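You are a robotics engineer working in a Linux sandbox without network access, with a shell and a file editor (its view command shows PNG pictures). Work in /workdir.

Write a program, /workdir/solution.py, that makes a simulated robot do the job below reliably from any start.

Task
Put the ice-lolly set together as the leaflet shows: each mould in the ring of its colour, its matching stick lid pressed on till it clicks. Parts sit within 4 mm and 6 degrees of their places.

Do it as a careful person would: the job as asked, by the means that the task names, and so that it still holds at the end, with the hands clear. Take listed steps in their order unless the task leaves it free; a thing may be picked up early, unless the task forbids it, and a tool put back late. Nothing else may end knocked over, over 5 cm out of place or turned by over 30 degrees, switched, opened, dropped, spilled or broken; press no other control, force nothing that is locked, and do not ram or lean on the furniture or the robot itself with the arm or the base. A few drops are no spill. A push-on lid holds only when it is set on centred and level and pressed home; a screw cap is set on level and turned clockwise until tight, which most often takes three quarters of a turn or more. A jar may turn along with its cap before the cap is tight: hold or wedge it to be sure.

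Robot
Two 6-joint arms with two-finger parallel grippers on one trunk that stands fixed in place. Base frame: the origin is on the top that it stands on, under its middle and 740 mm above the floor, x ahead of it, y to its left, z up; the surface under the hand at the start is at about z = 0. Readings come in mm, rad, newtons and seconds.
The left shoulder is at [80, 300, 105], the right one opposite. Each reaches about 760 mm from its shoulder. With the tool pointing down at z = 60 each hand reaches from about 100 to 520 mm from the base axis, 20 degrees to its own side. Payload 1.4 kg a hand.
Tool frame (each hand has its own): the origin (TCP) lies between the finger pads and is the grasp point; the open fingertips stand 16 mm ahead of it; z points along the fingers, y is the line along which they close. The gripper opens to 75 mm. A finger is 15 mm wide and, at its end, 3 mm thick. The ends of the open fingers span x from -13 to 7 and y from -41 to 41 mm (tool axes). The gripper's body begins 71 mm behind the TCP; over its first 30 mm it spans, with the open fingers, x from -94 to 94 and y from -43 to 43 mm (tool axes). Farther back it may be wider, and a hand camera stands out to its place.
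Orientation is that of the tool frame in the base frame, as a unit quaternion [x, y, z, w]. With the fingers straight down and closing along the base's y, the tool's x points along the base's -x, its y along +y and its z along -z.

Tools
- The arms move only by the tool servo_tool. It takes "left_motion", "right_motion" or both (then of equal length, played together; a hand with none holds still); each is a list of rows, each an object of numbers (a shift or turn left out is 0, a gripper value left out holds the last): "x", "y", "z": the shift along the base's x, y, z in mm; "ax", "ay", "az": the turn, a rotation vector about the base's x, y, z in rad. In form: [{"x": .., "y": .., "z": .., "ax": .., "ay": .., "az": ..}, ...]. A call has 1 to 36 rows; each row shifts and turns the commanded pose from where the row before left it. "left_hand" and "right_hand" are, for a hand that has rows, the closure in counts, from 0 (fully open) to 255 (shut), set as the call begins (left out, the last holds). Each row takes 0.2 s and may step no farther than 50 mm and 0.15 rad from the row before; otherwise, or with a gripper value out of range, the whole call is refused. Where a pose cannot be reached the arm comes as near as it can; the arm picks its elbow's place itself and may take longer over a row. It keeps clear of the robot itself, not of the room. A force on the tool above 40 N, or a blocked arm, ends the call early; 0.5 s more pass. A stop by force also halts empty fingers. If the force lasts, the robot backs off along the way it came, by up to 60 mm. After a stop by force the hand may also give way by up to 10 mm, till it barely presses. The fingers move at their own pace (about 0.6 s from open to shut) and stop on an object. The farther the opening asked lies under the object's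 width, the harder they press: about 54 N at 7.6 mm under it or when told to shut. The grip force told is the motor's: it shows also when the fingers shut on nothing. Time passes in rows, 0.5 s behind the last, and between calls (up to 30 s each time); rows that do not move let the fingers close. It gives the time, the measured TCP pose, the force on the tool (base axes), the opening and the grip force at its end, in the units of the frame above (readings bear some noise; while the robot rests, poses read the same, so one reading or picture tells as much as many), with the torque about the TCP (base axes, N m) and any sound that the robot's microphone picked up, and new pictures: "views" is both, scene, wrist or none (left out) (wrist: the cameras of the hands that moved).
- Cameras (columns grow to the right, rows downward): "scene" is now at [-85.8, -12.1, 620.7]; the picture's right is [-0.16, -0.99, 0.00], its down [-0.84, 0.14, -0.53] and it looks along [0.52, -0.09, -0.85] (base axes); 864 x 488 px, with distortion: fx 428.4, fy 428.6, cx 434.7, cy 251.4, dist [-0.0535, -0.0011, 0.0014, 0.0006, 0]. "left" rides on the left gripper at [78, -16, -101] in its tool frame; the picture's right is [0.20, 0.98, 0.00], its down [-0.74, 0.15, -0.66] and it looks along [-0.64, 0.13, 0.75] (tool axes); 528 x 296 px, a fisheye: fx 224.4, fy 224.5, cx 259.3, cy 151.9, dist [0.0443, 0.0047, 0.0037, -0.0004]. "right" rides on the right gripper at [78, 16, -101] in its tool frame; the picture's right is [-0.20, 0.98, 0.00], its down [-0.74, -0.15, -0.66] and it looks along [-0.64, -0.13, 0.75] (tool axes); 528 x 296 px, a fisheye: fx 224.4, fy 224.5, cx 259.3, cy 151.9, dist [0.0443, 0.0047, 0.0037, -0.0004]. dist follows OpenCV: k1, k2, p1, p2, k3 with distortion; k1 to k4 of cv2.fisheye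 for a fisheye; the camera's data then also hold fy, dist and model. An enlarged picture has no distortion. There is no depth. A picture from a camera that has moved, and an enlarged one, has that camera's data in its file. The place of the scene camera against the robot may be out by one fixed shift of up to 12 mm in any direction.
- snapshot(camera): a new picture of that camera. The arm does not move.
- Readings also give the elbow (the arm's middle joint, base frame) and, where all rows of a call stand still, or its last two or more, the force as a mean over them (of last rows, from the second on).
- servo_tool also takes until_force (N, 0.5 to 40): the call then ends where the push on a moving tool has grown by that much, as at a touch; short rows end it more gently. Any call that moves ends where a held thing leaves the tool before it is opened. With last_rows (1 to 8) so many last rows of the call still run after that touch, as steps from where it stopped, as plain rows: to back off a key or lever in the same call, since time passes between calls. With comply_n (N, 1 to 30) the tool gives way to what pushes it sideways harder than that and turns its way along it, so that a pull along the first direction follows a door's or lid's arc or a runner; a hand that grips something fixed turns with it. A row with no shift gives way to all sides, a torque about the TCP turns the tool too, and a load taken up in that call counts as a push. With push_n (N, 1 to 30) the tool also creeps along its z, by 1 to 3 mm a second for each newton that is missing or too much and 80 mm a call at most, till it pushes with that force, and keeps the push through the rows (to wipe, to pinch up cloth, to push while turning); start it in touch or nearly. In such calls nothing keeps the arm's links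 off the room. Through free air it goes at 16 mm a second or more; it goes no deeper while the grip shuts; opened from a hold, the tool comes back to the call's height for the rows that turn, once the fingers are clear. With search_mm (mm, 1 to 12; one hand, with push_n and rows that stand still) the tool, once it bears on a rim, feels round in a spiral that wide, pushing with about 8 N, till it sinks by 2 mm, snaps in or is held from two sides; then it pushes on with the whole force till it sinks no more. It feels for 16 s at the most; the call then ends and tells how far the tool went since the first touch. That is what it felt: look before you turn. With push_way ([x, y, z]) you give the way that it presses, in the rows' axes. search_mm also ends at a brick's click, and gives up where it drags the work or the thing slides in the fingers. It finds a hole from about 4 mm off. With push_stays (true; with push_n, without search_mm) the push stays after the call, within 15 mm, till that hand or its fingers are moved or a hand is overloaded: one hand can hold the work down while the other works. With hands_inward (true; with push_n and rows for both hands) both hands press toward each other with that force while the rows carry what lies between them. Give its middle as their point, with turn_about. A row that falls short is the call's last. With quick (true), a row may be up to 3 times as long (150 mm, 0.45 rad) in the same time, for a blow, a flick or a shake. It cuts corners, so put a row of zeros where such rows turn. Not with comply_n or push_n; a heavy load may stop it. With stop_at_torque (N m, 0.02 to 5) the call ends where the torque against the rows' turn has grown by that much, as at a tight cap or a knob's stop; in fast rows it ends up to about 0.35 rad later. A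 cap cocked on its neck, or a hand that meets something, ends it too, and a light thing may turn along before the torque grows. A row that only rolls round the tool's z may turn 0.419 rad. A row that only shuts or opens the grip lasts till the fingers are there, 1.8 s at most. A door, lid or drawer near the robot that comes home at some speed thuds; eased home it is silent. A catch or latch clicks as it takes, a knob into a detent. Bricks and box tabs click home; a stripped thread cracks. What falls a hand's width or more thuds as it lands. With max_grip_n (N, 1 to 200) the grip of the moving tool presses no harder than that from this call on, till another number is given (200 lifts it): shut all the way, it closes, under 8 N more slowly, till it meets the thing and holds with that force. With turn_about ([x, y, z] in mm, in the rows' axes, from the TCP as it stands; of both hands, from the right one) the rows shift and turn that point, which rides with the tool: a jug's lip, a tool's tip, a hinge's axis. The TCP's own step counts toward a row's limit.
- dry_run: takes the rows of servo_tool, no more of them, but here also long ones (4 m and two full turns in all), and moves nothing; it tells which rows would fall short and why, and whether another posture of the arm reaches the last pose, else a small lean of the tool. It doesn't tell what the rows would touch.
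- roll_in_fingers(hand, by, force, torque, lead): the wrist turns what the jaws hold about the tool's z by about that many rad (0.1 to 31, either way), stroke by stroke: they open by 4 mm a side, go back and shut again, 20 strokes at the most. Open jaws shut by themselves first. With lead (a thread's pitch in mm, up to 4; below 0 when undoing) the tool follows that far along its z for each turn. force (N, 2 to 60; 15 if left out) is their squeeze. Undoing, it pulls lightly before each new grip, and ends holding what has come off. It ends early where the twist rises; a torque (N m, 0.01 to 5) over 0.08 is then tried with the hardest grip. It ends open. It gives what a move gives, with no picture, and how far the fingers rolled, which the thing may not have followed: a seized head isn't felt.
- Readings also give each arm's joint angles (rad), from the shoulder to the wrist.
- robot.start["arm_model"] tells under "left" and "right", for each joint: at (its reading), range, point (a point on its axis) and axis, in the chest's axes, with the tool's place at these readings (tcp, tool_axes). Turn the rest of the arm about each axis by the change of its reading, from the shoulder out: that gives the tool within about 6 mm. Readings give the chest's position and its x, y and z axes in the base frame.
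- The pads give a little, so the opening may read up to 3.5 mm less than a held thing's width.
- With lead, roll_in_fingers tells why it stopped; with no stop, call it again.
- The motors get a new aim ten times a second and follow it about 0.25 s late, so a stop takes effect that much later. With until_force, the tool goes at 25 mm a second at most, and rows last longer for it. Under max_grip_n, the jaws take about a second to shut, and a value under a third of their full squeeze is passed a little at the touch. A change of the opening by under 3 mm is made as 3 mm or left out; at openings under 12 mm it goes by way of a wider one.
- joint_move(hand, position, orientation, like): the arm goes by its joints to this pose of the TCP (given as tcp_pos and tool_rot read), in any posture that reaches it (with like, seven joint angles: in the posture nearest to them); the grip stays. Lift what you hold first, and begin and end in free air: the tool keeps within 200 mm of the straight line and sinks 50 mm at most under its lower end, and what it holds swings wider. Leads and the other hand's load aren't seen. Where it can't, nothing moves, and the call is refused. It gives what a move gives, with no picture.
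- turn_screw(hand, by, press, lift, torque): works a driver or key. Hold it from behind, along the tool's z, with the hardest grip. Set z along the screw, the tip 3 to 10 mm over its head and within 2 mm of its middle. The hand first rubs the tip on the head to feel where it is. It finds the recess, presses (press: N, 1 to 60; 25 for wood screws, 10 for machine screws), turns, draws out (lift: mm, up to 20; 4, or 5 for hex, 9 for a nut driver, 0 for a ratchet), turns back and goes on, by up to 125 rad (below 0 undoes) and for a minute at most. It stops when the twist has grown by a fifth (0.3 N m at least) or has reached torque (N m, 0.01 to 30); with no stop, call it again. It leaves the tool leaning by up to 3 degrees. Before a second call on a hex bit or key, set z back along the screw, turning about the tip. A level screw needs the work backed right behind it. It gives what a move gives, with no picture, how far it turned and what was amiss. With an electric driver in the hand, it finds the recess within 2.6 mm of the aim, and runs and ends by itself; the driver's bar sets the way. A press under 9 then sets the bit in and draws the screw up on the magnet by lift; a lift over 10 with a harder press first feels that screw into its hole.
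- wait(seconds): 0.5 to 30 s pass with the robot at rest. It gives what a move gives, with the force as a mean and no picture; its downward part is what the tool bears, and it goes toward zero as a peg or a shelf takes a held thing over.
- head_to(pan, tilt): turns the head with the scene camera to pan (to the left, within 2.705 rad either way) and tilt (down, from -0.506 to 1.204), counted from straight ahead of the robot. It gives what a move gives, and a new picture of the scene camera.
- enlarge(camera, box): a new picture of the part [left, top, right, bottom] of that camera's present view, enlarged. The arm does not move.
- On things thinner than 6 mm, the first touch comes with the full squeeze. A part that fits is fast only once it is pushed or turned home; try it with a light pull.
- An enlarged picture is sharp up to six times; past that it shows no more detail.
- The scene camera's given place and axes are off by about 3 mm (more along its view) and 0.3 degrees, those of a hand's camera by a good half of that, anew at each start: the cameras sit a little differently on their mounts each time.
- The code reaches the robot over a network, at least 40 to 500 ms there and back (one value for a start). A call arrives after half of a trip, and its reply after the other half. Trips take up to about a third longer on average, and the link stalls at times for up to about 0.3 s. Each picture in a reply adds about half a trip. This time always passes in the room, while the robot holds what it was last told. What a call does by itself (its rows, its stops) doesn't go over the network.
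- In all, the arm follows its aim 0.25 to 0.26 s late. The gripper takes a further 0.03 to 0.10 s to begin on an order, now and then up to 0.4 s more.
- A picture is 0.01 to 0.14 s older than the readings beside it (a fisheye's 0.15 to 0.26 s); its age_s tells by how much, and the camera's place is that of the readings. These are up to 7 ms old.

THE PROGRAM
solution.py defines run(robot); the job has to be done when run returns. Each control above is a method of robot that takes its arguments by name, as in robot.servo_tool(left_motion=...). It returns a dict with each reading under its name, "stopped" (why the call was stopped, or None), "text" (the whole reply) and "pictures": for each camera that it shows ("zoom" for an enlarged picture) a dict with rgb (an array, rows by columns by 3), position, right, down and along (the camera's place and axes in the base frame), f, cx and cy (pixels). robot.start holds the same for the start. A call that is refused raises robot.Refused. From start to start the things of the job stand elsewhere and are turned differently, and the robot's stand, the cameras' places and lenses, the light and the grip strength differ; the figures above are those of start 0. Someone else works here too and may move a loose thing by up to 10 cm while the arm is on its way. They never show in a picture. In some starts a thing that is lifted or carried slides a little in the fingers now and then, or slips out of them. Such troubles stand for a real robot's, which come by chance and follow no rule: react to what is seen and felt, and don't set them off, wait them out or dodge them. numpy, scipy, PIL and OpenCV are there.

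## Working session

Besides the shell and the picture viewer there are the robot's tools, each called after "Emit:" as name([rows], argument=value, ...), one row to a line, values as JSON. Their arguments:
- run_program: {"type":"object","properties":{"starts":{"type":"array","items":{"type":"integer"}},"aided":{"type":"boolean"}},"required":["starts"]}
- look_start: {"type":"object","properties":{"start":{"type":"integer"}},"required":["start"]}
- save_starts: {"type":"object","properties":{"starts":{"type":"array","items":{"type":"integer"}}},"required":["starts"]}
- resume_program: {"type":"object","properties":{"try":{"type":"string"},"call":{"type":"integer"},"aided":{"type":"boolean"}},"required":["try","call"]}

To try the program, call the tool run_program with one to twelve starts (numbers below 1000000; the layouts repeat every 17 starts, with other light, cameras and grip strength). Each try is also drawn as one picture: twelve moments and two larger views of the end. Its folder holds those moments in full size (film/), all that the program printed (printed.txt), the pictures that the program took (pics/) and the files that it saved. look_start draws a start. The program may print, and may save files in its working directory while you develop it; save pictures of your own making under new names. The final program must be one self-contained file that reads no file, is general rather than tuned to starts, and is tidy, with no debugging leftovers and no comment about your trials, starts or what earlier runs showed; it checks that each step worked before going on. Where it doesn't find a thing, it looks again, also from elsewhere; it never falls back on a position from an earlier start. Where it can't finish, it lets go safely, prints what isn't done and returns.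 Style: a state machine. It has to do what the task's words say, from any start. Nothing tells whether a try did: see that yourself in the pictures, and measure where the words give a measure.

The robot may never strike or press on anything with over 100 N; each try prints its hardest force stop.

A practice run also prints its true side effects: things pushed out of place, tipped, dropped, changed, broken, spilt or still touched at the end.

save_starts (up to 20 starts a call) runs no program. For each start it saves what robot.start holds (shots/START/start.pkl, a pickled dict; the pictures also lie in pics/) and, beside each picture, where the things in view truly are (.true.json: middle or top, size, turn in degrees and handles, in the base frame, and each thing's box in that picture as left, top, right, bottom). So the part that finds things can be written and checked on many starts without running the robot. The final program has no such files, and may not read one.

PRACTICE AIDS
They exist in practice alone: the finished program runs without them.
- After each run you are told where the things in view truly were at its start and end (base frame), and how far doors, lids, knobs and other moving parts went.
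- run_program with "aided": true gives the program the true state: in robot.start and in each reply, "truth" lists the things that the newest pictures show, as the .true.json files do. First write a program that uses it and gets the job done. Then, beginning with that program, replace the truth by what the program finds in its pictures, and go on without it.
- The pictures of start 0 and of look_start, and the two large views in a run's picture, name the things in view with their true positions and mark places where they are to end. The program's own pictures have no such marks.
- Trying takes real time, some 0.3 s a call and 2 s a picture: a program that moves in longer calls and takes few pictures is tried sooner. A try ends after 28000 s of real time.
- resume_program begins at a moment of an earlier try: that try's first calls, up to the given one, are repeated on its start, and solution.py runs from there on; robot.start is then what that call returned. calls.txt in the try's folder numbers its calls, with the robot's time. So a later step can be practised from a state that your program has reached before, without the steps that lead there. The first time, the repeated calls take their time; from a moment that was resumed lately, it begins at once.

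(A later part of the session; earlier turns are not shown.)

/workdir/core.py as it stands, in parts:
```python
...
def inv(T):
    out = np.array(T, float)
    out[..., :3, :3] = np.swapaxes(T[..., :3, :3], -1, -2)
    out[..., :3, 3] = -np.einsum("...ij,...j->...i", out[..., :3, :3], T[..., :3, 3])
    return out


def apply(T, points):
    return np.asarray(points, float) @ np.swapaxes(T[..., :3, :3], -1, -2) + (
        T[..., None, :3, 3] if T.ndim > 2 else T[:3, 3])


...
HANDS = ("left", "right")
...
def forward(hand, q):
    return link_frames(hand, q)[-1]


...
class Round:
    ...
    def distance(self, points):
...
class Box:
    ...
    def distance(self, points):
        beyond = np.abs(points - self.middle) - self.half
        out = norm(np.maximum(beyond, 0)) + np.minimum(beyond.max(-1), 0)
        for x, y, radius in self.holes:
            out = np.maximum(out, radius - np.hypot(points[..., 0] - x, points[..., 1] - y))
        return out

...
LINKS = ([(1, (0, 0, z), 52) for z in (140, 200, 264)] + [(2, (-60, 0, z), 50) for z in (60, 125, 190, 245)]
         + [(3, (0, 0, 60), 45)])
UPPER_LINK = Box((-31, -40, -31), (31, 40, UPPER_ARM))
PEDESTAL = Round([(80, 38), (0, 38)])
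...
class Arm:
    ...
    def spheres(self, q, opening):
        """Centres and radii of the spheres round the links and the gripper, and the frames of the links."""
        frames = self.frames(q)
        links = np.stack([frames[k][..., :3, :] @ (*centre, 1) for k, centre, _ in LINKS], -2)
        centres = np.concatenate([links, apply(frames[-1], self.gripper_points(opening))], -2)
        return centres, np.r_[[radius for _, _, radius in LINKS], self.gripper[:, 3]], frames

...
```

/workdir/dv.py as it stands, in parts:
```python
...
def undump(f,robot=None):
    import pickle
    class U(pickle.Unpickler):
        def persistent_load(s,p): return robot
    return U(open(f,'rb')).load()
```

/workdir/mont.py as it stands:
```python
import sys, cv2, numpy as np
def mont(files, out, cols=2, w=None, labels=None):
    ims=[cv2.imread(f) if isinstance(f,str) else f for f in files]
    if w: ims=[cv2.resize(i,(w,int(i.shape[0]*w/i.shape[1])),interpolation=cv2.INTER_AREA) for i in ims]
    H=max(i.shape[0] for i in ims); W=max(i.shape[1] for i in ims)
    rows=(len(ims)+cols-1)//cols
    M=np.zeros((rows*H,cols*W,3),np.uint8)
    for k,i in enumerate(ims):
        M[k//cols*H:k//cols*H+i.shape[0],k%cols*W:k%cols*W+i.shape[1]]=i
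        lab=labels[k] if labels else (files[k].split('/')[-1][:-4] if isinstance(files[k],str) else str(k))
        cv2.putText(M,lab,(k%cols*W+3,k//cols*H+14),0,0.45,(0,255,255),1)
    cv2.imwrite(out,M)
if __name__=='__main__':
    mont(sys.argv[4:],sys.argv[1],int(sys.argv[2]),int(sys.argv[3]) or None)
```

View /workdir/v/m1.png

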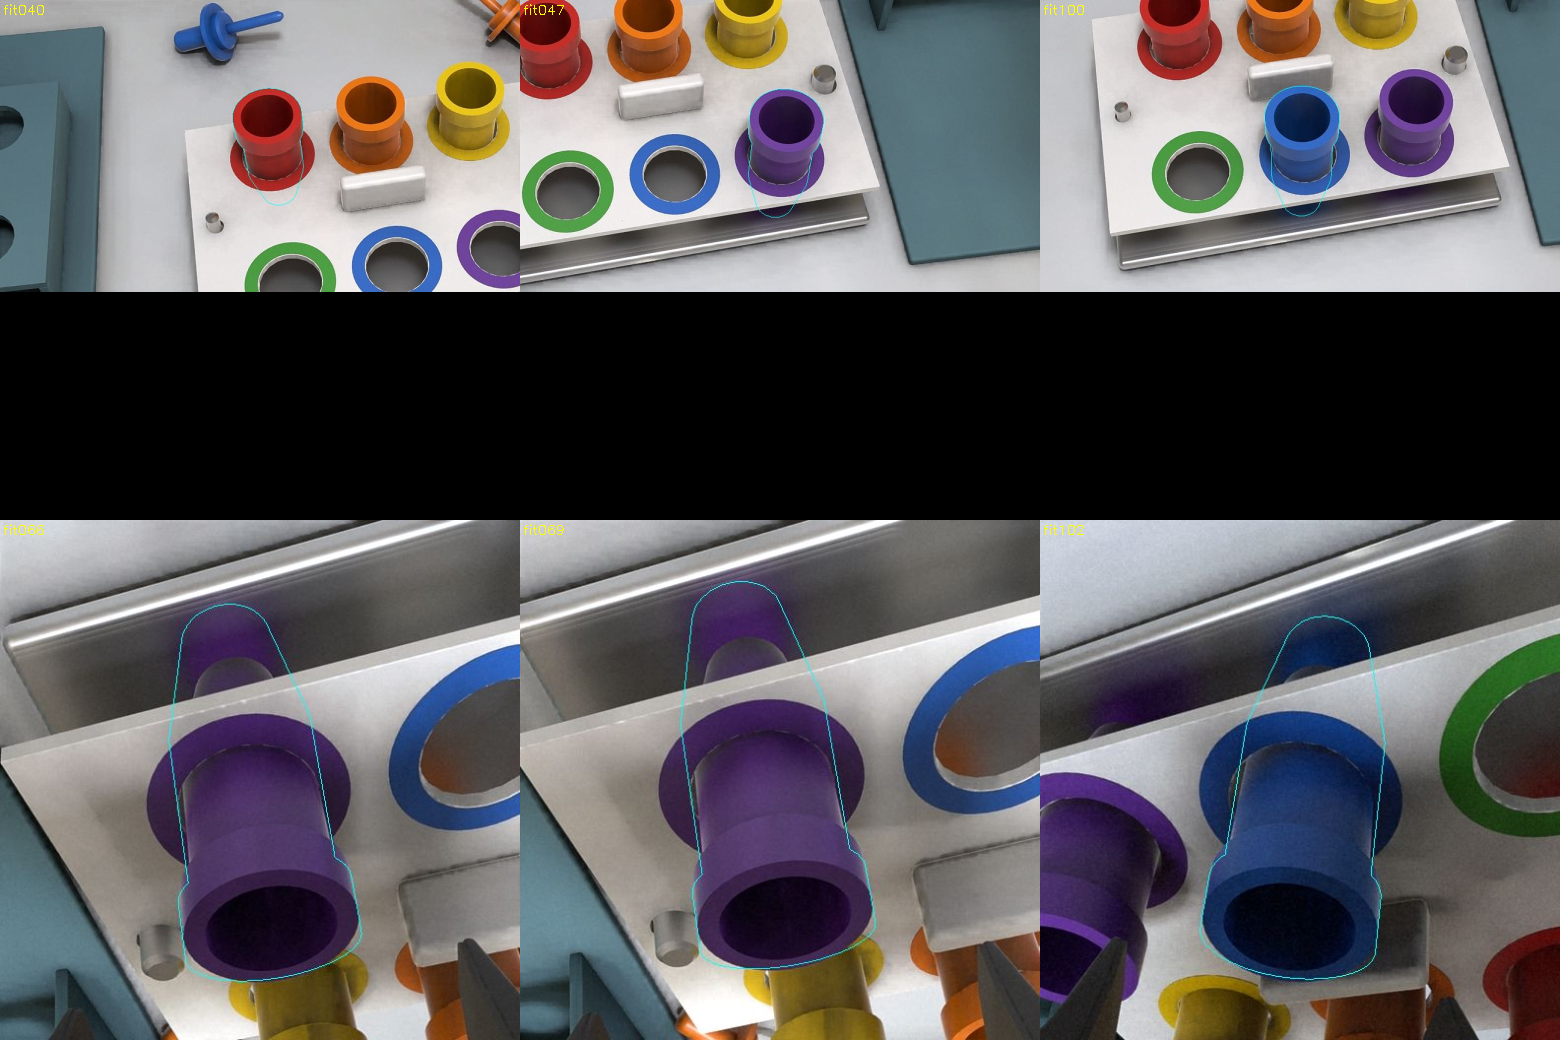

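```bash
cd /workdir && grep -h "out of reach" runs/022_start*/log.txt | grep "#" | cut -c1-520 | head -8; grep -n -B12 -m1 "did not go into" runs/022_start3/log.txt | cut -c1-200; awk '/did not go into/{f=1} f{print; n++} n>32{exit}' runs/022_start3/log.txt | cut -c1-190
```

```text
   #449 t828.7 r glide 8  off [ -4.3   2.8 -26.3] 1.4d F [0.8, -0.9, -2.3] gap 40.2 ** None ["right hand out of reach, approached as far as the arm can: row 3 (row 3: the arm would meet the robot's body; short by 6.0 mm and 0.0 rad)"]
   #450 t830.1 r sweep 36  off [-169.1  -95.3 -138.3] 151.7d F [1.0, 0.3, -2.7] gap 40.2 ** None ["right hand out of reach, approached as far as the arm can: row 1 (row 1: the arm would meet the robot's body; short by 11.0 mm and 0.0 rad)"]
   #1047 t1847.2 r sweep 36  off [ 6.1 -9.  31.4] 7.4d F [-0.5, 0.7, 0.0] gap 30.3 ** None ['right hand out of reach, approached as far as the arm can: row 33 (row 33: joint 4 at its end (1 is at the shoulder); short by 7.0 mm and 0.052 rad)']
   #231 t517.2 r glide 15 {'until_force': 15} off [-10.6  18.5  24.6] 0.5d F [-0.6, 0.1, 0.5] gap 35.3 ** None ["right hand out of reach, approached as far as the arm can: row 7 (row 7: the arm would meet the robot's body; short by 5.0 mm and 0.0 rad)"]
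   #250 t553.8 l glide 21 {'until_force': 15} off [-5.4 37.2 11.4] 0.6d F [0.6, 1.7, 0.0] gap 29.6 ** None ["left hand out of reach, approached as far as the arm can: row 12 (row 12: the arm would meet the robot's body; short by 5.0 mm and 0.0 rad)"]
587-   #422 t884.1 l glide 12  off [-0.2  0.4 -0.4] 0.1d F [-0.8, 0.3, -0.6] gap 14.4
588-   #423 t886.2 l glide 7  off [ 0.3 -1.   1.9] 0.6d F [-0.6, 1.4, -0.3] gap 14.4
589-  fit117 measure_hold blue lid at [354.   48.1  98.5] t6.8 moved [-8.7  5.3 -0.4] 6.4d n=81 share=0.30 | vs truth [-4.5  3.3 -0.5] t3
590-  fit118 measure_hold blue lid at [354.   48.   98.5] t6.8 moved [-8.8  5.3 -0.4] 6.3d n=79 share=0.29 | vs truth [-4.5  3.2 -0.5] t3
591-  fit119 measure_hold blue lid at [350.1  53.9  98.8] t12.1 moved [-7.7  7.2  0.3] 2.9d n=86 share=0.31 | vs truth [-10.   11.1  -0.1] t3
592-  fit120 measure_hold blue lid at [342.9  58.4 102.5] t35.5 moved [-14.9  11.7   4.1] 21.5d n=108 share=0.36 | vs truth [-19.9  17.1   5. ] t3
593-  fit121 measure_hold blue lid at [355.2  47.6  98.4] t6.4 moved [-12.3   8.6  -2.4] 8.8d n=80 share=0.33 | vs truth [-3.3  2.8 -0.5] t3
594-  fit122 measure_hold blue lid at [354.1  48.   98.4] t6.9 moved [-13.4   9.1  -2.4] 8.4d n=83 share=0.31 | vs truth [-4.4  3.2 -0.5] t3
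595-  fit123 measure_hold blue lid at [342.7  58.4 102.5] t35.6 moved [-10.2   7.9   2.9] 7.3d n=111 share=0.40 | vs truth [-20.   17.2   5. ] t3
596-  fit124 measure_hold blue lid at [342.7  58.4 102.5] t35.6 moved [-10.2   7.9   2.9] 7.3d n=112 share=0.38 | vs truth [-20.   17.2   5. ] t3
597-  fit125 measure_hold blue lid at [365.2  40.6 101. ] t29.3 moved [-6.5  4.9 -3.2] 0.9d n=51 share=0.24 | vs truth [ 9.2 -6.   3. ] t3
598-  fit126 measure_hold blue lid at [354.2  48.   98.4] t7.0 moved [-17.5  12.4  -5.8] 22.4d n=84 share=0.36 | vs truth [-4.3  3.2 -0.5] t3
599:!! seat_lid Trouble('the blue lid did not go into its mould')
!! seat_lid Trouble('the blue lid did not go into its mould')
PRINT seat_lid: the blue lid did not go into its mould
> recover blue lid call 424
   #425 t890.7 l glide 16  off [-0.9  0.6  0.2] 0.2d F [-0.5, 0.1, -0.5] gap 14.4
> carry blue lid call 425
   #426 t892.5 l sweep 5  off [-0.5  0.3 -1.9] 0.6d F [-1.6, 1.6, -1.1] gap 14.4
  fit127 measure_hold blue lid at [368.6  39.7 159.7] t5.9 moved [ 8.3 -6.1 -0.8] 6.1d n=88 share=0.58 | vs truth [ 4.1 -0.6 -0.3] t5
> carry blue lid call 427
   #428 t894.3 l sweep 4  off [-2.4  2.2 -5.2] 1.7d F [0.8, -1.2, 1.0] gap 14.4
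  fit128 measure_hold blue lid at [357.   49.  156.7] t0.9 moved [-1.   0.7 -0.4] 0.5d n=82 share=0.51 | vs truth [ 3.8  0.1 -0.3] t1
> seat_lid blue lid call 429
   #430 t896.2 l glide 4  off [-0.8  1.1 -3.2] 0.8d F [-1.4, 1.0, -1.2] gap 14.4
   #431 t897.3 l settle 2  off [-0.5 -0.9 -0.1] 0.4d F [-0.7, 0.7, -1.4] gap 14.4
  fit129 measure_hold blue lid at [361.3  44.  156.8] t0.8 moved [ 1.  -0.7  0.4] 1.0d n=154 share=0.52 | vs truth [ 3.2 -0.9 -0.2] t2
  fit130 seat_lid blue mould at [362.7  42.4  97.2] t0.4 moved [ 1.9 -3.2  0.7] 0.0d n=103 share=0.77 | vs truth [ 1.4 -0.7 -0.3] t0
   #433 t900.8 l glide 12  off [-1.9  2.6 -1.6] 0.9d F [0.8, -0.7, -0.7] gap 14.4
   #434 t902.1 l settle 2  off [-1.1  1.7 -1.2] 0.1d F [0.5, -1.0, -0.5] gap 14.4
   #435 t903.2 l settle 2  off [ 0.8 -0.5  2.4] 0.4d F [-0.4, 0.5, -0.8] gap 14.4
   #436 t904.4 l settle 2  off [0.7 0.1 1.6] 0.3d F [-0.1, 0.0, 0.6] gap 14.4
   #437 t906.7 l glide 7  off [ 3.2 -2.4  1.1] 1.1d F [-0.7, -0.5, 1.5] gap 14.4
   #drift [ 0.1 -0.3  0.9]
  fit131 measure_hold blue lid at [362.9  41.9  99.1] t4.6 moved [-3.4  2.2  0.6] 3.9d n=89 share=0.36 | vs truth [1.4 1.6 0.1] t3
> press blue lid call 438
   #439 t908.6 l ramp 4  off [ 0.4 -1.6 -0.7] 0.3d F [0.6, 1.0, 6.2] gap 14.4 T [0.02, -0.02, -0.02] [([361.0, 43.0, 54.0], 1), ([361.0, 42.0, 90.0], 2)]
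   #440 t910.1 l ramp 4  off [-1.5  0.9 -3.9] 0.6d F [-0.7, 0.7, 14.9] gap 14.4 T [0.13, 0.15, -0.03] [([360.0, 43.0, 54.0], 2), ([360.0, 43.0, 89.0], 2)] ** None ['heard: snap']
   #441 t911.8 l ramp 5  off [ 0.2 -2.3  0.8] 0.4d F [-0.6, 1.8, -1.3] gap 14.4 T [0.04, -0.01, -0.02] [([361.0, 42.0, 55.0], 2), ([360.0, 42.0, 90.0], 2)]
> release blue lid call 441
   #442 t913.5 l set_fingers 4 {'max_grip_n': 200, 'left_hand': 112} off [ 0.1 -2.1  0.2] 0.3d F [1.0, -0.7, -0.6] gap 42.6
   #443 t916.9 l glide 13  off [ 1.4 -2.   0. ] 0.6d F [-1.0, 0.0, -0.8] gap 42.6
> verify blue lid call 443
   #444 t922.4 l sweep 24  off [ 1.8  0.2 -4.5] 1.1d F [-0.7, 0.0, -1.1] gap 42.6
  fit132 verify blue lid at [363.   42.   96.5] t0.3 moved [ 0.1  0.  -2.6] 4.6d n=94 share=0.66 | vs truth [ 1.   0.  -0.5] t0
  rests blue lid [363.   42.   88.5] t0
```

```bash
cd /workdir && grep -B9 "!! seat_lid" runs/022_start14/log.txt | grep -v "^--" | cut -c1-180 | head -70
```

```text
  fit218 measure_hold yellow lid at [ 315.5 -113.3  153. ] t1.7 moved [0.5 0.4 0.3] 0.4d n=104 share=0.63 | vs truth [ 0.3 -0.3 -1. ] t2
  fit219 seat_lid yellow mould at [ 318.9 -114.2   95.9] t0.6 moved [-1.6 -1.4 -0.3] 0.1d n=115 share=0.91 | vs truth [-0.4  0.  -1.6] t0
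   #723 t1323.1 r glide 12  off [-6.7 -1.3 -3.4] 2.1d F [-0.9, 0.1, -1.2] gap 14.7
   #724 t1324.1 r settle 2  off [-6.6 -1.3 -4.7] 2.4d F [-0.7, 0.7, -0.5] gap 14.7
   #725 t1325.0 r settle 2  off [-6.6 -1.3 -4.7] 2.4d F [0.5, 0.2, 0.3] gap 14.7
   #726 t1326.0 r settle 2  off [-5.8 -1.2 -6.2] 2.9d F [0.2, 0.0, 0.6] gap 14.7
   #727 t1328.1 r glide 7  off [-7.   3.4  5.9] 2.9d F [-0.6, -1.0, 8.0] gap 14.7
   #drift [ 0.8 -0.  -0.1]
  fit220 measure_hold yellow lid at [ 311.5 -112.8  100.6] t1.0 moved [-0.3 -2.6 -1.5] 1.3d n=67 share=0.36 | vs truth [ 0.3 -4.8 -3.4] t1
!! seat_lid Trouble('the yellow lid did not go into its mould')
  fit222 measure_hold yellow lid at [ 313.8 -113.6  152.1] t2.0 moved [-0.5  0.7 -0.4] 0.3d n=104 share=0.63 | vs truth [ 0.5 -0.6 -0.9] t2
  fit223 seat_lid yellow mould at [ 319.  -113.4   95.6] t0.6 moved [-1.6 -0.5 -0.6] 0.1d n=115 share=0.91 | vs truth [-0.4 -0.2 -1.9] t0
   #737 t1341.0 r glide 12  off [-8.3 -0.6 -4.1] 2.0d F [-0.6, -0.4, -0.4] gap 14.7
   #738 t1342.0 r settle 2  off [-7.  -1.5 -6.3] 2.5d F [-1.2, 0.7, 0.0] gap 14.7
   #739 t1343.0 r settle 2  off [-7.  -1.5 -6.3] 2.5d F [-1.0, -0.1, -0.2] gap 14.7
   #740 t1344.0 r settle 2  off [-6.8 -1.4 -6.9] 2.7d F [-1.8, -0.5, 1.5] gap 14.7
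   #741 t1346.0 r glide 7  off [-6.7  3.   5.6] 2.7d F [-0.3, -0.5, 5.7] gap 14.7
   #drift [ 0.4  0.3 -0.3]
  fit224 measure_hold yellow lid at [ 311.5 -112.3  100.4] t1.3 moved [-0.4 -2.5 -1. ] 1.0d n=65 share=0.36 | vs truth [-0.7 -4.2 -3.6] t1
!! seat_lid Trouble('the yellow lid did not go into its mould')
  fit231 measure_hold yellow lid at [ 313.2 -112.3  153. ] t2.2 moved [0.5 1.6 1. ] 0.7d n=104 share=0.59 | vs truth [0.9 0.7 0. ] t2
  fit232 seat_lid yellow mould at [ 319.6 -113.3   95.9] t0.5 moved [-1.  -0.4 -0.3] 0.1d n=114 share=0.93 | vs truth [-0.7 -1.  -1.6] t0
   #771 t1404.8 r glide 12  off [-9.8 -0.3 -3.1] 2.3d F [1.9, -0.2, 0.6] gap 14.1
   #772 t1405.8 r settle 2  off [-8.1 -1.9 -6.2] 2.5d F [-0.1, 0.1, 1.3] gap 14.1
   #773 t1406.8 r settle 2  off [-6.9 -1.2 -6.6] 2.7d F [0.0, -0.7, 0.6] gap 14.1
   #774 t1407.8 r settle 2  off [-6.9 -1.2 -6.4] 2.6d F [-0.2, -1.0, 0.6] gap 14.1
   #775 t1409.7 r glide 7  off [-6.1  1.7  5.4] 2.5d F [-0.8, -2.5, 10.1] gap 14.1
   #drift [0.6 0.4 0.3]
  fit233 measure_hold yellow lid at [ 313.4 -115.1   99.5] t1.4 moved [-0.5 -4.  -1.9] 1.8d n=74 share=0.38 | vs truth [-0.8 -5.1 -4.5] t1
!! seat_lid Trouble('the yellow lid did not go into its mould')
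  fit235 measure_hold yellow lid at [ 314.9 -112.5  152.7] t1.6 moved [0.5 2.3 1.6] 1.1d n=109 share=0.62 | vs truth [ 0.7  1.5 -0.3] t2
  fit236 seat_lid yellow mould at [ 319.7 -112.9   95.9] t0.6 moved [-0.9 -0.1 -0.4] 0.1d n=112 share=0.93 | vs truth [-0.7 -0.7 -1.6] t0
   #785 t1422.6 r glide 12  off [-7.  -2.3 -4.2] 2.3d F [0.2, 0.3, -0.9] gap 14.1
   #786 t1423.6 r settle 2  off [-6.7 -1.7 -5.6] 2.5d F [-1.0, 0.4, 0.3] gap 14.1
   #787 t1424.6 r settle 2  off [-6.1 -2.  -5. ] 2.4d F [-1.2, 0.2, 0.5] gap 14.1
   #788 t1425.5 r settle 2  off [-7.  -1.  -5.5] 2.5d F [0.5, -0.1, 2.2] gap 14.1
   #789 t1427.5 r glide 7  off [-6.7  3.2  6.3] 2.8d F [-0.8, -1.8, 9.1] gap 14.1
   #drift [ 0.9  0.4 -0. ]
  fit237 measure_hold yellow lid at [ 312.  -113.7   99.4] t0.8 moved [-1.3 -4.4 -2.8] 2.1d n=69 share=0.36 | vs truth [-1.1 -4.7 -4.6] t1
!! seat_lid Trouble('the yellow lid did not go into its mould')
  fit244 measure_hold yellow lid at [ 314.5 -114.8  154.6] t2.0 moved [ 0.2  0.6 -0.6] 0.7d n=109 share=0.68 | vs truth [ 1.2  0.2 -0.4] t2
  fit245 seat_lid yellow mould at [ 319.8 -111.8   96.2] t0.5 moved [-0.7  1.  -0.1] 0.1d n=121 share=0.99 | vs truth [ 0.5  0.3 -1.3] t0
   #824 t1499.5 r glide 12  off [-7.  -1.  -0.7] 1.7d F [1.4, -0.9, 0.5] gap 14.7
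   #825 t1500.5 r settle 2  off [-6.3 -0.8 -2.4] 2.1d F [-0.9, 0.4, -0.8] gap 14.7
   #826 t1501.5 r settle 2  off [-6.6 -1.7 -3.2] 1.9d F [1.8, -0.3, -0.2] gap 14.7
   #827 t1502.4 r settle 2  off [-6.4 -1.9 -3.4] 1.9d F [1.0, 0.4, 0.8] gap 14.7
   #828 t1504.4 r glide 7  off [-4.5  3.9  6.2] 1.9d F [-1.5, -2.0, 8.2] gap 14.7
   #drift [ 0.5  0.2 -0.2]
  fit246 measure_hold yellow lid at [ 314.4 -108.7  101.8] t3.6 moved [-0.7 -1.5 -0.7] 2.1d n=98 share=0.50 | vs truth [ 0.4 -1.2 -2.2] t3
!! seat_lid Trouble('the yellow lid did not go into its mould')
  fit248 measure_hold yellow lid at [ 314.8 -114.2  154.5] t1.7 moved [ 0.2  1.  -0.1] 0.6d n=103 share=0.64 | vs truth [ 1.6  0.9 -0.5] t2
  fit249 seat_lid yellow mould at [ 320.2 -112.    96.4] t0.4 moved [-0.4  0.9  0.2] 0.1d n=120 share=0.98 | vs truth [-0.1  0.2 -1.1] t0
   #838 t1517.5 r glide 12  off [-7.3 -0.5  0.2] 1.1d F [0.9, 0.1, 0.3] gap 14.7
   #839 t1518.4 r settle 2  off [-5.7 -0.7 -0.9] 1.3d F [-1.0, -0.4, -0.3] gap 14.7
   #840 t1519.4 r settle 2  off [-4.8 -1.5 -3.3] 1.4d F [-0.5, -1.1, -0.8] gap 14.7
   #841 t1520.4 r settle 2  off [-4.3 -1.3 -2.6] 1.3d F [-0.8, 0.7, -0.5] gap 14.7
   #842 t1522.4 r glide 7  off [-4.2  3.8  5.5] 1.9d F [0.5, -2.0, 8.2] gap 14.7
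   #drift [ 0.7 -0.1 -0.2]
  fit250 measure_hold yellow lid at [ 315.5 -109.2  101.7] t3.8 moved [-0.2 -1.7 -0.3] 2.4d n=101 share=0.53 | vs truth [ 0.5 -1.7 -2.3] t3
!! seat_lid Trouble('the yellow lid did not go into its mould')
  fit260 measure_hold yellow lid at [ 313.1 -110.1   96.7] t6.6 moved [-7.5  0.5 -1.5] 6.5d n=62 share=0.22 | vs truth [-5.   2.2 -2.2] t2
  fit261 measure_hold yellow lid at [ 305.2 -110.1   96.6] t10.3 moved [-9.3  0.8 -1.3] 4.9d n=79 share=0.28 | vs truth [-15.2   2.2  -2.3] t2
  fit262 measure_hold yellow lid at [ 304.4 -109.9   96.6] t9.7 moved [-10.2   1.   -1.3] 6.2d n=68 share=0.24 | vs truth [-15.9   2.5  -2.3] t2
  fit263 measure_hold yellow lid at [ 314.9 -110.1   97.1] t4.8 moved [-11.4   0.2  -3.1] 10.1d n=73 share=0.28 | vs truth [-3.5  2.2 -1.9] t2
  fit264 measure_hold yellow lid at [ 314.4 -110.6   97.1] t6.2 moved [-11.9  -0.4  -3.1] 8.3d n=69 share=0.25 | vs truth [-3.8  1.6 -1.9] t2
  fit265 measure_hold yellow lid at [ 304.8 -110.2   96.5] t10.8 moved [-3.8  1.1 -2.5] 18.1d n=79 share=0.29 | vs truth [-15.7   2.   -2.3] t2
  fit266 measure_hold yellow lid at [ 303.8 -110.3   96.5] t10.9 moved [-4.8  1.  -2.5] 18.2d n=79 share=0.29 | vs truth [-16.7   2.   -2.3] t2
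  fit267 measure_hold yellow lid at [ 315.7 -110.6   97.2] t6.3 moved [-15.7  -0.6  -6.2] 22.5d n=68 share=0.27 | vs truth [-2.4  1.6 -1.7] t2
  fit268 measure_hold yellow lid at [ 314.2 -110.6   96.9] t7.4 moved [-17.3  -0.7  -6.5] 21.3d n=60 share=0.22 | vs truth [-3.8  1.5 -2. ] t2
!! seat_lid Trouble('the yellow lid cannot be made out in the hand')
```

```bash
cd /workdir && cat > t1.py <<'E'
import sys,json,glob,re; sys.path.insert(0,'/workdir')
from core import *
from dv import undump
np.set_printoptions(precision=3,suppress=True,linewidth=200)
def show(run,calls):
    nums=[int(m.group(1)) for l in open(f'runs/{run}/log.txt') if (m:=re.match(r'   #(\d+) ',l))]
    L=dict(zip(nums,[json.loads(l) for l in open(f'runs/{run}/track.txt')]))
    J=undump(sorted(glob.glob(f'runs/{run}/trouble*'))[0])
    for n in calls:
        l=L[n]; arm=J.arms[HANDS.index(l[0])]; q=np.array(l[5]); arm.error=0*arm.error
        c,r,fr=arm.spheres(q[None],30.0); c=c[0]
        u=UPPER_LINK.distance(apply(inv(fr[1]),c[None]))[0]-r; p=PEDESTAL.distance(apply(inv(fr[0]),c[None]))[0]-r
        k=len(LINKS); iu,ip=k+u[k:].argmin(),k+p[k:].argmin()
        mast=np.hypot(c[:,0]-7,c[:,1])-34-r
        print(run,n,l[0],l[1],'cmd',np.array(l[4]),'got',q,'tcp',forward(l[0],q)[:3,3].round(),'upper %.0f'%u[iu],arm.gripper[iu-k,:4],'ped %.0f'%p[ip],'mast %.0f'%mast.min(),mast.argmin())
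show('022_start14',[722,723,726,824,838,449,450,1047] if 0 else [723,726,824,838,449,450,1047])
show('022_start3',[231,250])
E
python3 t1.py
```

```text
022_start14 723 right glide cmd [ 0.16  -0.374  2.607 -0.09  -1.119 -0.477] got [ 0.141 -0.356  2.543  0.035 -1.135 -0.552] tcp [ 309. -122.  130.] upper 121 [  86.   18. -113.   24.] ped 144 mast 219 0
022_start14 726 right settle cmd [ 0.158 -0.355  2.607 -0.09  -1.127 -0.477] got [ 0.141 -0.34   2.538  0.04  -1.136 -0.555] tcp [ 309. -122.  127.] upper 122 [  86.   18. -113.   24.] ped 144 mast 219 0
022_start14 824 right glide cmd [ 0.293 -0.319  2.324  0.429 -0.877 -0.686] got [ 0.272 -0.293  2.264  0.524 -0.885 -0.747] tcp [ 309. -116.  137.] upper 128 [  86.   18. -113.   24.] ped 150 mast 219 3
022_start14 838 right glide cmd [ 0.289 -0.311  2.313  0.444 -0.888 -0.713] got [ 0.269 -0.288  2.257  0.534 -0.899 -0.78 ] tcp [ 309. -116.  138.] upper 132 [  86.   18. -113.   24.] ped 153 mast 219 3
022_start14 449 right glide cmd [ 2.444 -0.064  2.322  1.259  0.27  -0.544] got [ 2.445 -0.014  2.379  1.127  0.267 -0.543] tcp [  13. -174.   35.] upper 14 [  86.   18. -113.   24.] ped 75 mast 93 81
022_start14 450 right sweep cmd [ 1.444 -0.37   2.056  1.04   0.771  0.82 ] got [ 2.445 -0.014  2.379  1.129  0.267 -0.543] tcp [  13. -175.   35.] upper 14 [  86.   18. -113.   24.] ped 74 mast 93 81
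022_start14 1047 right sweep cmd [-0.703  0.481  1.54   1.507 -0.318 -0.655] got [-0.712  0.389  1.492  1.522 -0.318 -0.665] tcp [ 286. -461.  108.] upper 91 [  86.   18. -113.   24.] ped 213 mast 278 0
022_start3 231 right glide cmd [ 1.368 -0.029  2.542  1.156  0.494 -1.003] got [ 1.44  -0.031  2.421  1.304  0.45  -0.935] tcp [ 175. -223.   67.] upper 37 [ -7.5  14.5 -64.   14.5] ped 63 mast 30 6
022_start3 250 left glide cmd [-1.417  0.691  1.985 -0.816 -0.     1.457] got [-1.417  0.559  2.161 -0.852 -0.002  1.45 ] tcp [ 187. -230.   55.] upper 233 [ -44.    0. -175.   36.] ped 305 mast 14 5
```

```bash
cd /workdir && cat > tq.py <<'E'
import sys,json,glob,re; sys.path.insert(0,'/workdir')
from core import *
np.set_printoptions(precision=3,suppress=True,linewidth=220)
run=sys.argv[1]; a,b=int(sys.argv[2]),int(sys.argv[3])
nums=[int(m.group(1)) for l in open(f'runs/{run}/log.txt') if (m:=re.match(r'   #(\d+) ',l))]
for n,l in zip(nums,[json.loads(l) for l in open(f'runs/{run}/track.txt')]):
    if a<=n<=b:
        qc,q=np.array(l[4]),np.array(l[5])
        print(n,l[1],'q',q,'cmd-q',qc-q,'tcp',forward(l[0],q)[:3,3].round(1),'cmd-tcp',(forward(l[0],qc)-forward(l[0],q))[:3,3].round(1),'F',l[6],l[7])
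E
python3 tq.py 022_start14 714 730; python3 tq.py 022_start14 818 828; python3 mont.py v/m1.png 3 520 runs/022_start14/fit218.jpg runs/022_start14/fit220.jpg runs/022_start14/fit246.jpg
```

```text
715 sweep q [-0.202 -0.335  2.131  0.593 -1.04  -0.12 ] cmd-q [ 0.015 -0.048  0.075 -0.102  0.006  0.058] tcp [ 347.6 -214.9  209.7] cmd-tcp [-3.3  5.4 -4.3] F [-1.1, 0.1, -0.1] [-0.01, 0.0, 0.0]
716 sweep q [ 0.12  -0.38   2.3    0.326 -1.15  -0.592] cmd-q [ 0.022 -0.031  0.076 -0.145  0.005  0.084] tcp [ 319.1 -125.6  191.7] cmd-tcp [-3.3  6.6 -3.8] F [1.1, -0.7, -0.1] [0.0, 0.05, -0.03]
718 glide q [ 0.129 -0.38   2.328  0.279 -1.15  -0.595] cmd-q [ 0.015 -0.025  0.067 -0.117  0.012  0.072] tcp [ 319.2 -123.1  186.7] cmd-tcp [-2.6  3.9 -5.3] F [0.9, -0.1, 0.3] [0.02, 0.01, 0.04]
719 settle q [ 0.134 -0.396  2.377  0.236 -1.149 -0.557] cmd-q [ 0.022 -0.029  0.071 -0.134  0.02   0.092] tcp [ 313.  -122.1  178. ] cmd-tcp [-3.   5.4 -4.4] F [0.5, -1.0, 0.4] [0.0, 0.02, 0.04]
720 settle q [ 0.145 -0.403  2.384  0.227 -1.14  -0.55 ] cmd-q [ 0.019 -0.03   0.071 -0.125  0.02   0.087] tcp [ 311.3 -120.   177.5] cmd-tcp [-3.3  4.4 -5.2] F [-0.4, -0.1, -0.6] [0.0, -0.04, 0.03]
721 settle q [ 0.147 -0.403  2.382  0.227 -1.136 -0.55 ] cmd-q [ 0.016 -0.031  0.073 -0.125  0.018  0.087] tcp [ 311.8 -119.7  177.8] cmd-tcp [-3.6  3.9 -5.2] F [-0.4, -0.3, -0.8] [0.0, -0.03, 0.0]
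723 glide q [ 0.141 -0.356  2.543  0.035 -1.135 -0.552] cmd-q [ 0.019 -0.018  0.064 -0.125  0.016  0.075] tcp [ 308.5 -121.9  130.2] cmd-tcp [-3.4  4.3 -4.6] F [-0.9, 0.1, -1.2] [-0.02, 0.03, -0.04]
724 settle q [ 0.141 -0.351  2.543  0.035 -1.135 -0.552] cmd-q [ 0.018 -0.014  0.064 -0.125  0.013  0.075] tcp [ 308.6 -121.9  128.9] cmd-tcp [-3.7  4.4 -5.3] F [-0.7, 0.7, -0.5] [0.0, 0.02, 0.04]
725 settle q [ 0.141 -0.351  2.543  0.035 -1.135 -0.552] cmd-q [ 0.018 -0.009  0.064 -0.125  0.011  0.075] tcp [ 308.6 -121.9  128.9] cmd-tcp [-3.8  4.5 -6.4] F [0.5, 0.2, 0.3] [0.01, 0.02, -0.02]
726 settle q [ 0.141 -0.34   2.538  0.04  -1.136 -0.555] cmd-q [ 0.017 -0.015  0.069 -0.13   0.009  0.078] tcp [ 309.3 -121.8  127.4] cmd-tcp [-4.7  4.4 -5.9] F [0.2, 0.0, 0.6] [-0.01, 0.03, -0.03]
727 glide q [ 0.141 -0.321  2.576 -0.073 -1.189 -0.55 ] cmd-q [ 0.017 -0.005  0.069 -0.085  0.062  0.073] tcp [ 308.4 -117.2  126.4] cmd-tcp [ -4.4  -0.3 -17.6] F [-0.6, -1.0, 8.0] [-0.1, 0.07, -0.02]
729 glide q [ 0.138 -0.391  2.363  0.25  -1.15  -0.538] cmd-q [ 0.022 -0.03   0.073 -0.129  0.017  0.09 ] tcp [ 312.3 -120.7  180.3] cmd-tcp [-4.3  5.4 -5.4] F [-1.4, 0.1, 0.6] [0.02, -0.01, 0.01]
730 sweep q [ 0.126 -0.391  2.327  0.253 -1.15  -0.559] cmd-q [ 0.023 -0.027  0.066 -0.118  0.012  0.078] tcp [ 320.7 -123.2  192.8] cmd-tcp [-4.3  6.  -4.4] F [-0.4, 0.2, -0.3] [-0.02, -0.03, 0.02]
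819 glide q [ 0.251 -0.269  2.032  0.754 -0.885 -0.799] cmd-q [ 0.013 -0.032  0.064 -0.086 -0.003  0.051] tcp [ 319.6 -120.9  188.6] cmd-tcp [-3.   4.6 -4.7] F [0.3, 0.7, -0.1] [0.01, -0.01, 0.02]
820 settle q [ 0.258 -0.29   2.072  0.721 -0.885 -0.782] cmd-q [ 0.017 -0.037  0.075 -0.113 -0.005  0.075] tcp [ 315.1 -119.6  183.6] cmd-tcp [-2.8  6.5 -4.4] F [1.9, 0.1, 0.0] [-0.04, 0.0, -0.02]
821 settle q [ 0.26  -0.305  2.089  0.709 -0.887 -0.752] cmd-q [ 0.02  -0.031  0.067 -0.101 -0.005  0.064] tcp [ 311.4 -119.1  183.1] cmd-tcp [-3.2  7.1 -4.5] F [2.1, -0.5, 0.8] [-0.03, 0.01, -0.02]
822 settle q [ 0.262 -0.304  2.089  0.71  -0.887 -0.752] cmd-q [ 0.021 -0.029  0.067 -0.102 -0.005  0.064] tcp [ 310.9 -118.6  182.8] cmd-tcp [-3.2  7.5 -4.9] F [0.0, -0.8, 1.0] [0.02, 0.05, -0.04]
824 glide q [ 0.272 -0.293  2.264  0.524 -0.885 -0.747] cmd-q [ 0.021 -0.026  0.06  -0.095  0.008  0.061] tcp [ 308.7 -116.4  136.7] cmd-tcp [-3.1  5.8 -5.1] F [1.4, -0.9, 0.5] [-0.05, 0.0, -0.01]
825 settle q [ 0.272 -0.284  2.262  0.524 -0.885 -0.747] cmd-q [ 0.024 -0.03   0.062 -0.095  0.019  0.061] tcp [ 309.4 -116.2  135. ] cmd-tcp [-3.   5.1 -5.5] F [-0.9, 0.4, -0.8] [0.02, 0.0, 0.03]
826 settle q [ 0.274 -0.29   2.267  0.522 -0.875 -0.747] cmd-q [ 0.024 -0.026  0.057 -0.093  0.019  0.061] tcp [ 309.1 -117.   134.2] cmd-tcp [-2.1  5.4 -4.9] F [1.8, -0.3, -0.2] [0.04, 0.01, 0.04]
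827 settle q [ 0.274 -0.29   2.267  0.522 -0.873 -0.747] cmd-q [ 0.024 -0.024  0.055 -0.093  0.019  0.061] tcp [ 309.3 -117.2  134. ] cmd-tcp [-1.6  5.6 -4.8] F [1.0, 0.4, 0.8] [0.03, 0.01, 0.01]
828 glide q [ 0.278 -0.286  2.304  0.442 -0.903 -0.742] cmd-q [ 0.02  -0.017  0.063 -0.069  0.049  0.056] tcp [ 311.2 -111.4  130.6] cmd-tcp [ -3.8  -0.3 -14.2] F [-1.5, -2.0, 8.2] [-0.06, 0.11, 0.03]
```

View /workdir/v/m1.png

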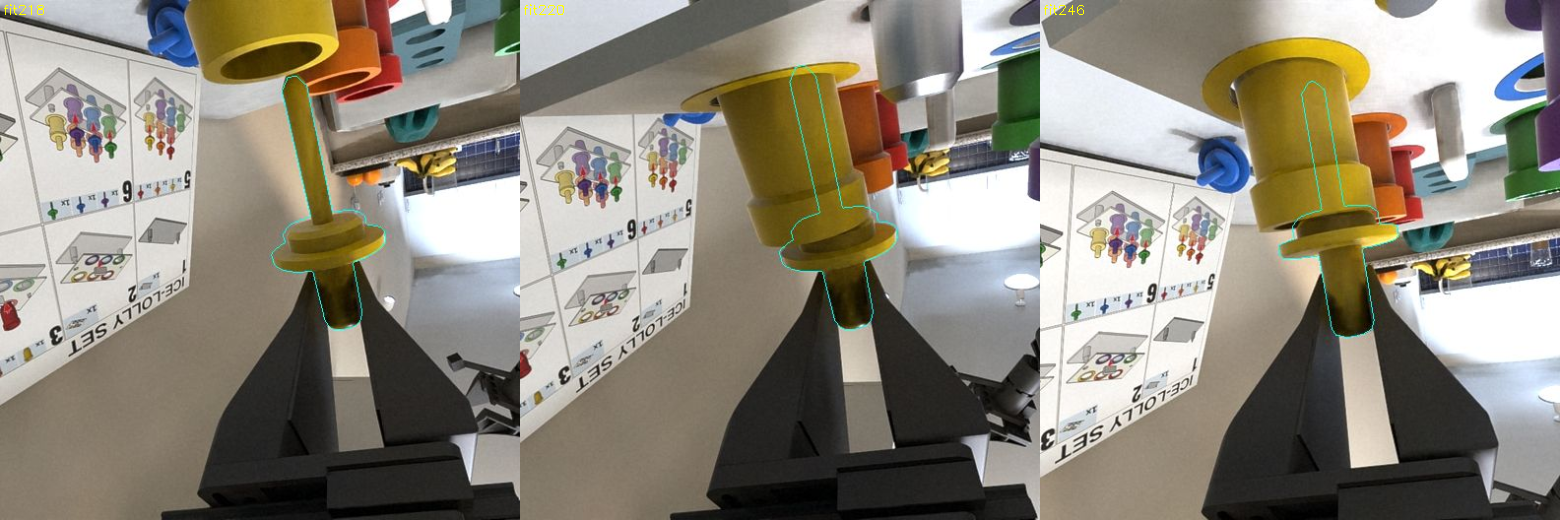

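```bash
cd /workdir && grep -E "^   #[0-9]+ t[0-9.]+ r " runs/022_start14/log.txt | awk -F'#' '{split($2,a," "); if (a[1]>=425 && a[1]<=716) print}' | cut -c1-135 | sed -E 's/\{[^}]*\}//' | head -70
```

```text
   #426 t785.2 r glide 6  off [-0.7  0.4  0.3] 0.3d F [0.0, -0.8, 0.0] gap 41.1
   #427 t788.2 r glide 12  off [-13.2  19.1   4.4] 7.1d F [-5.2, 5.3, 12.2] gap 41.1
   #428 t789.8 r set_fingers 4  off [-0.6  2.7  2. ] 1.0d F [-1.0, -0.4, 0.5] gap 68.1
   #429 t793.0 r glide 13  off [-1.1  1.   0.3] 0.4d F [0.4, 0.6, -0.1] gap 68.1
   #430 t800.8 r sweep 36  off [ 2.7 -0.6 -2.9] 1.0d F [-0.4, -0.4, 0.5] gap 68.1
   #431 t801.8 r sweep 2  off [ 1.4 -1.2 -1.7] 0.6d F [-0.1, 1.6, 1.4] gap 68.1
   #442 t806.3 r set_fingers 4  off [ 1.6 -0.7 -2. ] 0.6d F [0.0, 0.3, 0.9] gap 56.1
   #443 t815.1 r sweep 36  off [4.2 1.9 3.6] 2.1d F [0.1, 0.0, 0.6] gap 56.1
   #444 t820.9 r sweep 26  off [-0.2 -3.3  2. ] 0.7d F [1.3, -0.3, -0.4] gap 56.1
   #447 t824.9 r glide 15  off [-0.7 -0.2 -0.8] 0.3d F [-0.6, -0.1, -1.2] gap 56.1
   #448 t827.5 r set_fingers 7  off [-0.4 -0.2 -0.8] 0.4d F [1.0, 0.2, -0.1] gap 40.2
   #449 t828.7 r glide 8  off [ -4.3   2.8 -26.3] 1.4d F [0.8, -0.9, -2.3] gap 40.2 ** None ["right hand out of reach, approached as fa
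   #450 t830.1 r sweep 36  off [-169.1  -95.3 -138.3] 151.7d F [1.0, 0.3, -2.7] gap 40.2 ** None ["right hand out of reach, approached 
   #451 t838.6 r sweep 36  off [ 2.6 -4.9  3.7] 2.8d F [-1.1, 0.3, 0.5] gap 40.2
   #452 t840.5 r sweep 7  off [ 3.4 -2.7  3.3] 2.1d F [-1.3, 0.0, 0.9] gap 40.2
   #454 t841.7 r settle 2  off [ 0.5 -1.6  0.3] 2.6d F [0.7, -0.6, 0.5] gap 40.2
   #455 t842.7 r settle 2  off [ 1.5 -2.3  1.5] 3.2d F [0.3, -0.1, -0.7] gap 40.2
   #456 t843.6 r settle 2  off [ 1.5 -3.6  1.2] 3.7d F [0.4, 0.3, -0.8] gap 40.2
   #457 t846.3 r glide 10  off [ 3.8 -5.9  2. ] 4.3d F [0.8, -0.2, -0.7] gap 40.2
   #458 t847.9 r set_fingers 4  off [ 3.8 -6.5  2.5] 4.3d F [-1.0, 0.4, 0.9] gap 74.1
   #459 t850.5 r glide 10  off [ 3.4 -4.4  2.4] 4.2d F [1.0, -0.4, -1.2] gap 74.1
   #460 t858.3 r sweep 36  off [ 8.3 -2.7  2.3] 2.1d F [-0.8, 1.0, -1.1] gap 74.1
   #542 t994.4 r set_fingers 4  off [ 6.8 -2.6  3.9] 1.7d F [-0.4, -0.9, 0.3] gap 74.1
   #543 t1001.0 r sweep 30  off [ 5.1 -2.5  3.8] 1.5d F [-0.5, -1.3, -0.1] gap 74.1
   #546 t1005.1 r glide 15  off [ 3.7 -3.6  5. ] 1.5d F [-0.5, -1.2, -0.8] gap 74.1
   #547 t1006.1 r settle 2  off [ 1.  -1.5  1.5] 1.3d F [0.3, 0.7, 0.0] gap 74.1
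   #548 t1007.1 r settle 2  off [-0.1 -0.4 -1.5] 0.4d F [0.7, 2.2, 0.0] gap 74.1
   #549 t1008.1 r settle 2  off [-0.2  0.  -0.8] 0.1d F [0.6, 0.3, 0.5] gap 74.1
   #550 t1011.5 r set_fingers 7  off [ 0.7 -0.   0.2] 0.5d F [-0.2, 1.8, 0.1] gap 41.1
   #551 t1015.3 r glide 16  off [0.8 2.9 0.7] 0.8d F [0.5, 0.2, 0.8] gap 41.1
   #553 t1017.1 r sweep 5  off [ 5.4 -1.4  4.2] 1.2d F [0.1, 0.4, 0.5] gap 41.1
   #555 t1018.8 r glide 5  off [ 5.5 -4.3  4.3] 1.6d F [0.5, 0.5, 0.3] gap 41.1
   #556 t1019.8 r settle 2  off [-0.6 -1.5  0.1] 1.1d F [0.1, 1.2, 0.3] gap 41.1
   #557 t1020.8 r settle 2  off [-0.4 -0.9  0.9] 0.6d F [1.2, 0.6, 0.6] gap 41.1
   #558 t1021.8 r settle 2  off [-0.   0.3  0.6] 0.5d F [0.9, 0.3, 0.3] gap 41.1
   #560 t1023.2 r glide 3  off [0.6 0.8 1.4] 0.7d F [0.4, -0.5, 0.1] gap 41.1
   #561 t1024.1 r settle 2  off [ 1.1 -1.2 -0.8] 0.5d F [0.6, 1.1, 1.2] gap 41.1
   #562 t1025.1 r settle 2  off [ 0.4 -0.8 -0.8] 0.4d F [0.8, 0.5, 0.5] gap 41.1
   #563 t1027.9 r glide 11  off [-0.8 -0.6  1.8] 0.4d F [0.5, 0.2, 5.1] gap 41.1
   #564 t1029.5 r set_fingers 4  off [-0.8  0.   1.8] 0.5d F [-1.0, -1.2, 0.1] gap 74.1
   #565 t1032.7 r glide 13  off [ 0.9  2.2 -0.2] 0.4d F [0.5, -0.9, -0.3] gap 74.1
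   #566 t1039.1 r sweep 29  off [ 5.4 -4.7  3.7] 1.9d F [0.4, 0.0, 0.1] gap 74.1
   #607 t1103.3 r set_fingers 4  off [ 6.6 -3.9  3. ] 1.9d F [0.0, 0.2, -0.3] gap 68.1
   #608 t1109.8 r sweep 29  off [ 4.6 -2.4  3.9] 1.7d F [-0.6, -0.8, 0.1] gap 68.1
   #611 t1114.1 r glide 16  off [ 4.6 -4.3  4.2] 1.7d F [0.6, 1.3, 0.5] gap 68.1
   #612 t1115.2 r settle 2  off [-0.7 -2.2  0.7] 1.1d F [0.9, 1.5, -0.4] gap 68.1
   #613 t1116.1 r settle 2  off [-0.9  0.1 -0.3] 0.2d F [1.1, 1.8, 0.8] gap 68.1
   #614 t1119.3 r set_fingers 7  off [-0.5  0.5  0.5] 0.3d F [0.9, 1.1, 1.0] gap 39.9
   #615 t1123.1 r glide 16  off [1.5 3.3 0.5] 0.7d F [0.2, 0.3, 0.7] gap 39.9
   #617 t1124.9 r sweep 5  off [ 5.9 -2.8  6.2] 1.0d F [-0.8, -1.2, -0.1] gap 39.9
   #619 t1126.6 r glide 5  off [ 4.9 -5.6  3.8] 1.7d F [1.6, 1.9, 0.0] gap 39.9
   #620 t1127.6 r settle 2  off [-0.2 -0.9  0.6] 1.3d F [1.6, 0.8, 0.5] gap 39.9
   #621 t1128.6 r settle 2  off [-0.3 -0.3  0. ] 0.4d F [0.8, 1.6, 0.6] gap 39.9
   #623 t1130.0 r glide 3  off [ 0.4 -0.7  0.4] 0.3d F [-1.3, -0.2, -0.9] gap 39.9
   #624 t1133.1 r glide 12  off [-0.2 -1.4  1.1] 0.3d F [0.3, 0.6, -0.7] gap 39.9
   #625 t1134.7 r set_fingers 4  off [-0.5 -1.3  1.1] 0.2d F [-0.3, 1.4, 1.1] gap 73.8
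   #626 t1137.9 r glide 13  off [1.2 0.9 1.2] 0.7d F [-0.9, -0.9, -0.3] gap 73.8
   #627 t1144.5 r sweep 30  off [ 5.6 -6.2  5.1] 1.9d F [-0.8, 0.5, 0.1] gap 73.8
   #683 t1239.0 r set_fingers 4  off [ 4.7 -5.8  6. ] 1.6d F [0.2, -0.3, 0.0] gap 33.9
   #684 t1245.6 r sweep 30  off [ 6.6 -2.2  6.5] 2.2d F [0.6, -0.7, 0.4] gap 33.9
   #687 t1249.5 r glide 14  off [ 2.8 -5.4  5. ] 1.4d F [0.4, -0.9, 0.2] gap 33.9
   #688 t1250.5 r settle 2  off [ 0.9  1.2 -0.7] 1.4d F [0.4, 0.1, 0.0] gap 33.9
   #689 t1251.5 r settle 2  off [-0.3  0.4  0.1] 0.1d F [1.1, -0.1, 0.1] gap 33.9
   #690 t1253.1 r set_fingers 4  off [ 0.2 -0.4  0.3] 0.3d F [-0.4, 0.4, -0.4] gap 6.3
   #691 t1255.3 r glide 8  off [ 2.1 -0.2  0.4] 0.5d F [-1.3, -0.9, 0.2] gap 6.3
   #693 t1263.3 r sweep 36  off [ 1.8 -0.4  4.4] 2.9d F [1.1, 0.6, 0.7] gap 6.3
   #694 t1264.3 r sweep 2  off [ 3.4 -3.8  5.1] 2.1d F [0.7, 1.1, 0.5] gap 6.3
   #696 t1265.5 r settle 2  off [ 0.1 -0.  -0.4] 0.7d F [-0.9, -0.5, -0.6] gap 6.3
   #697 t1266.5 r settle 2  off [ 0.5 -0.3 -0.3] 0.5d F [1.1, -1.2, -0.8] gap 6.3
   #698 t1268.8 r glide 9  off [0.4 1.9 1.8] 0.5d F [-0.1, -1.0, 0.0] gap 6.3
```

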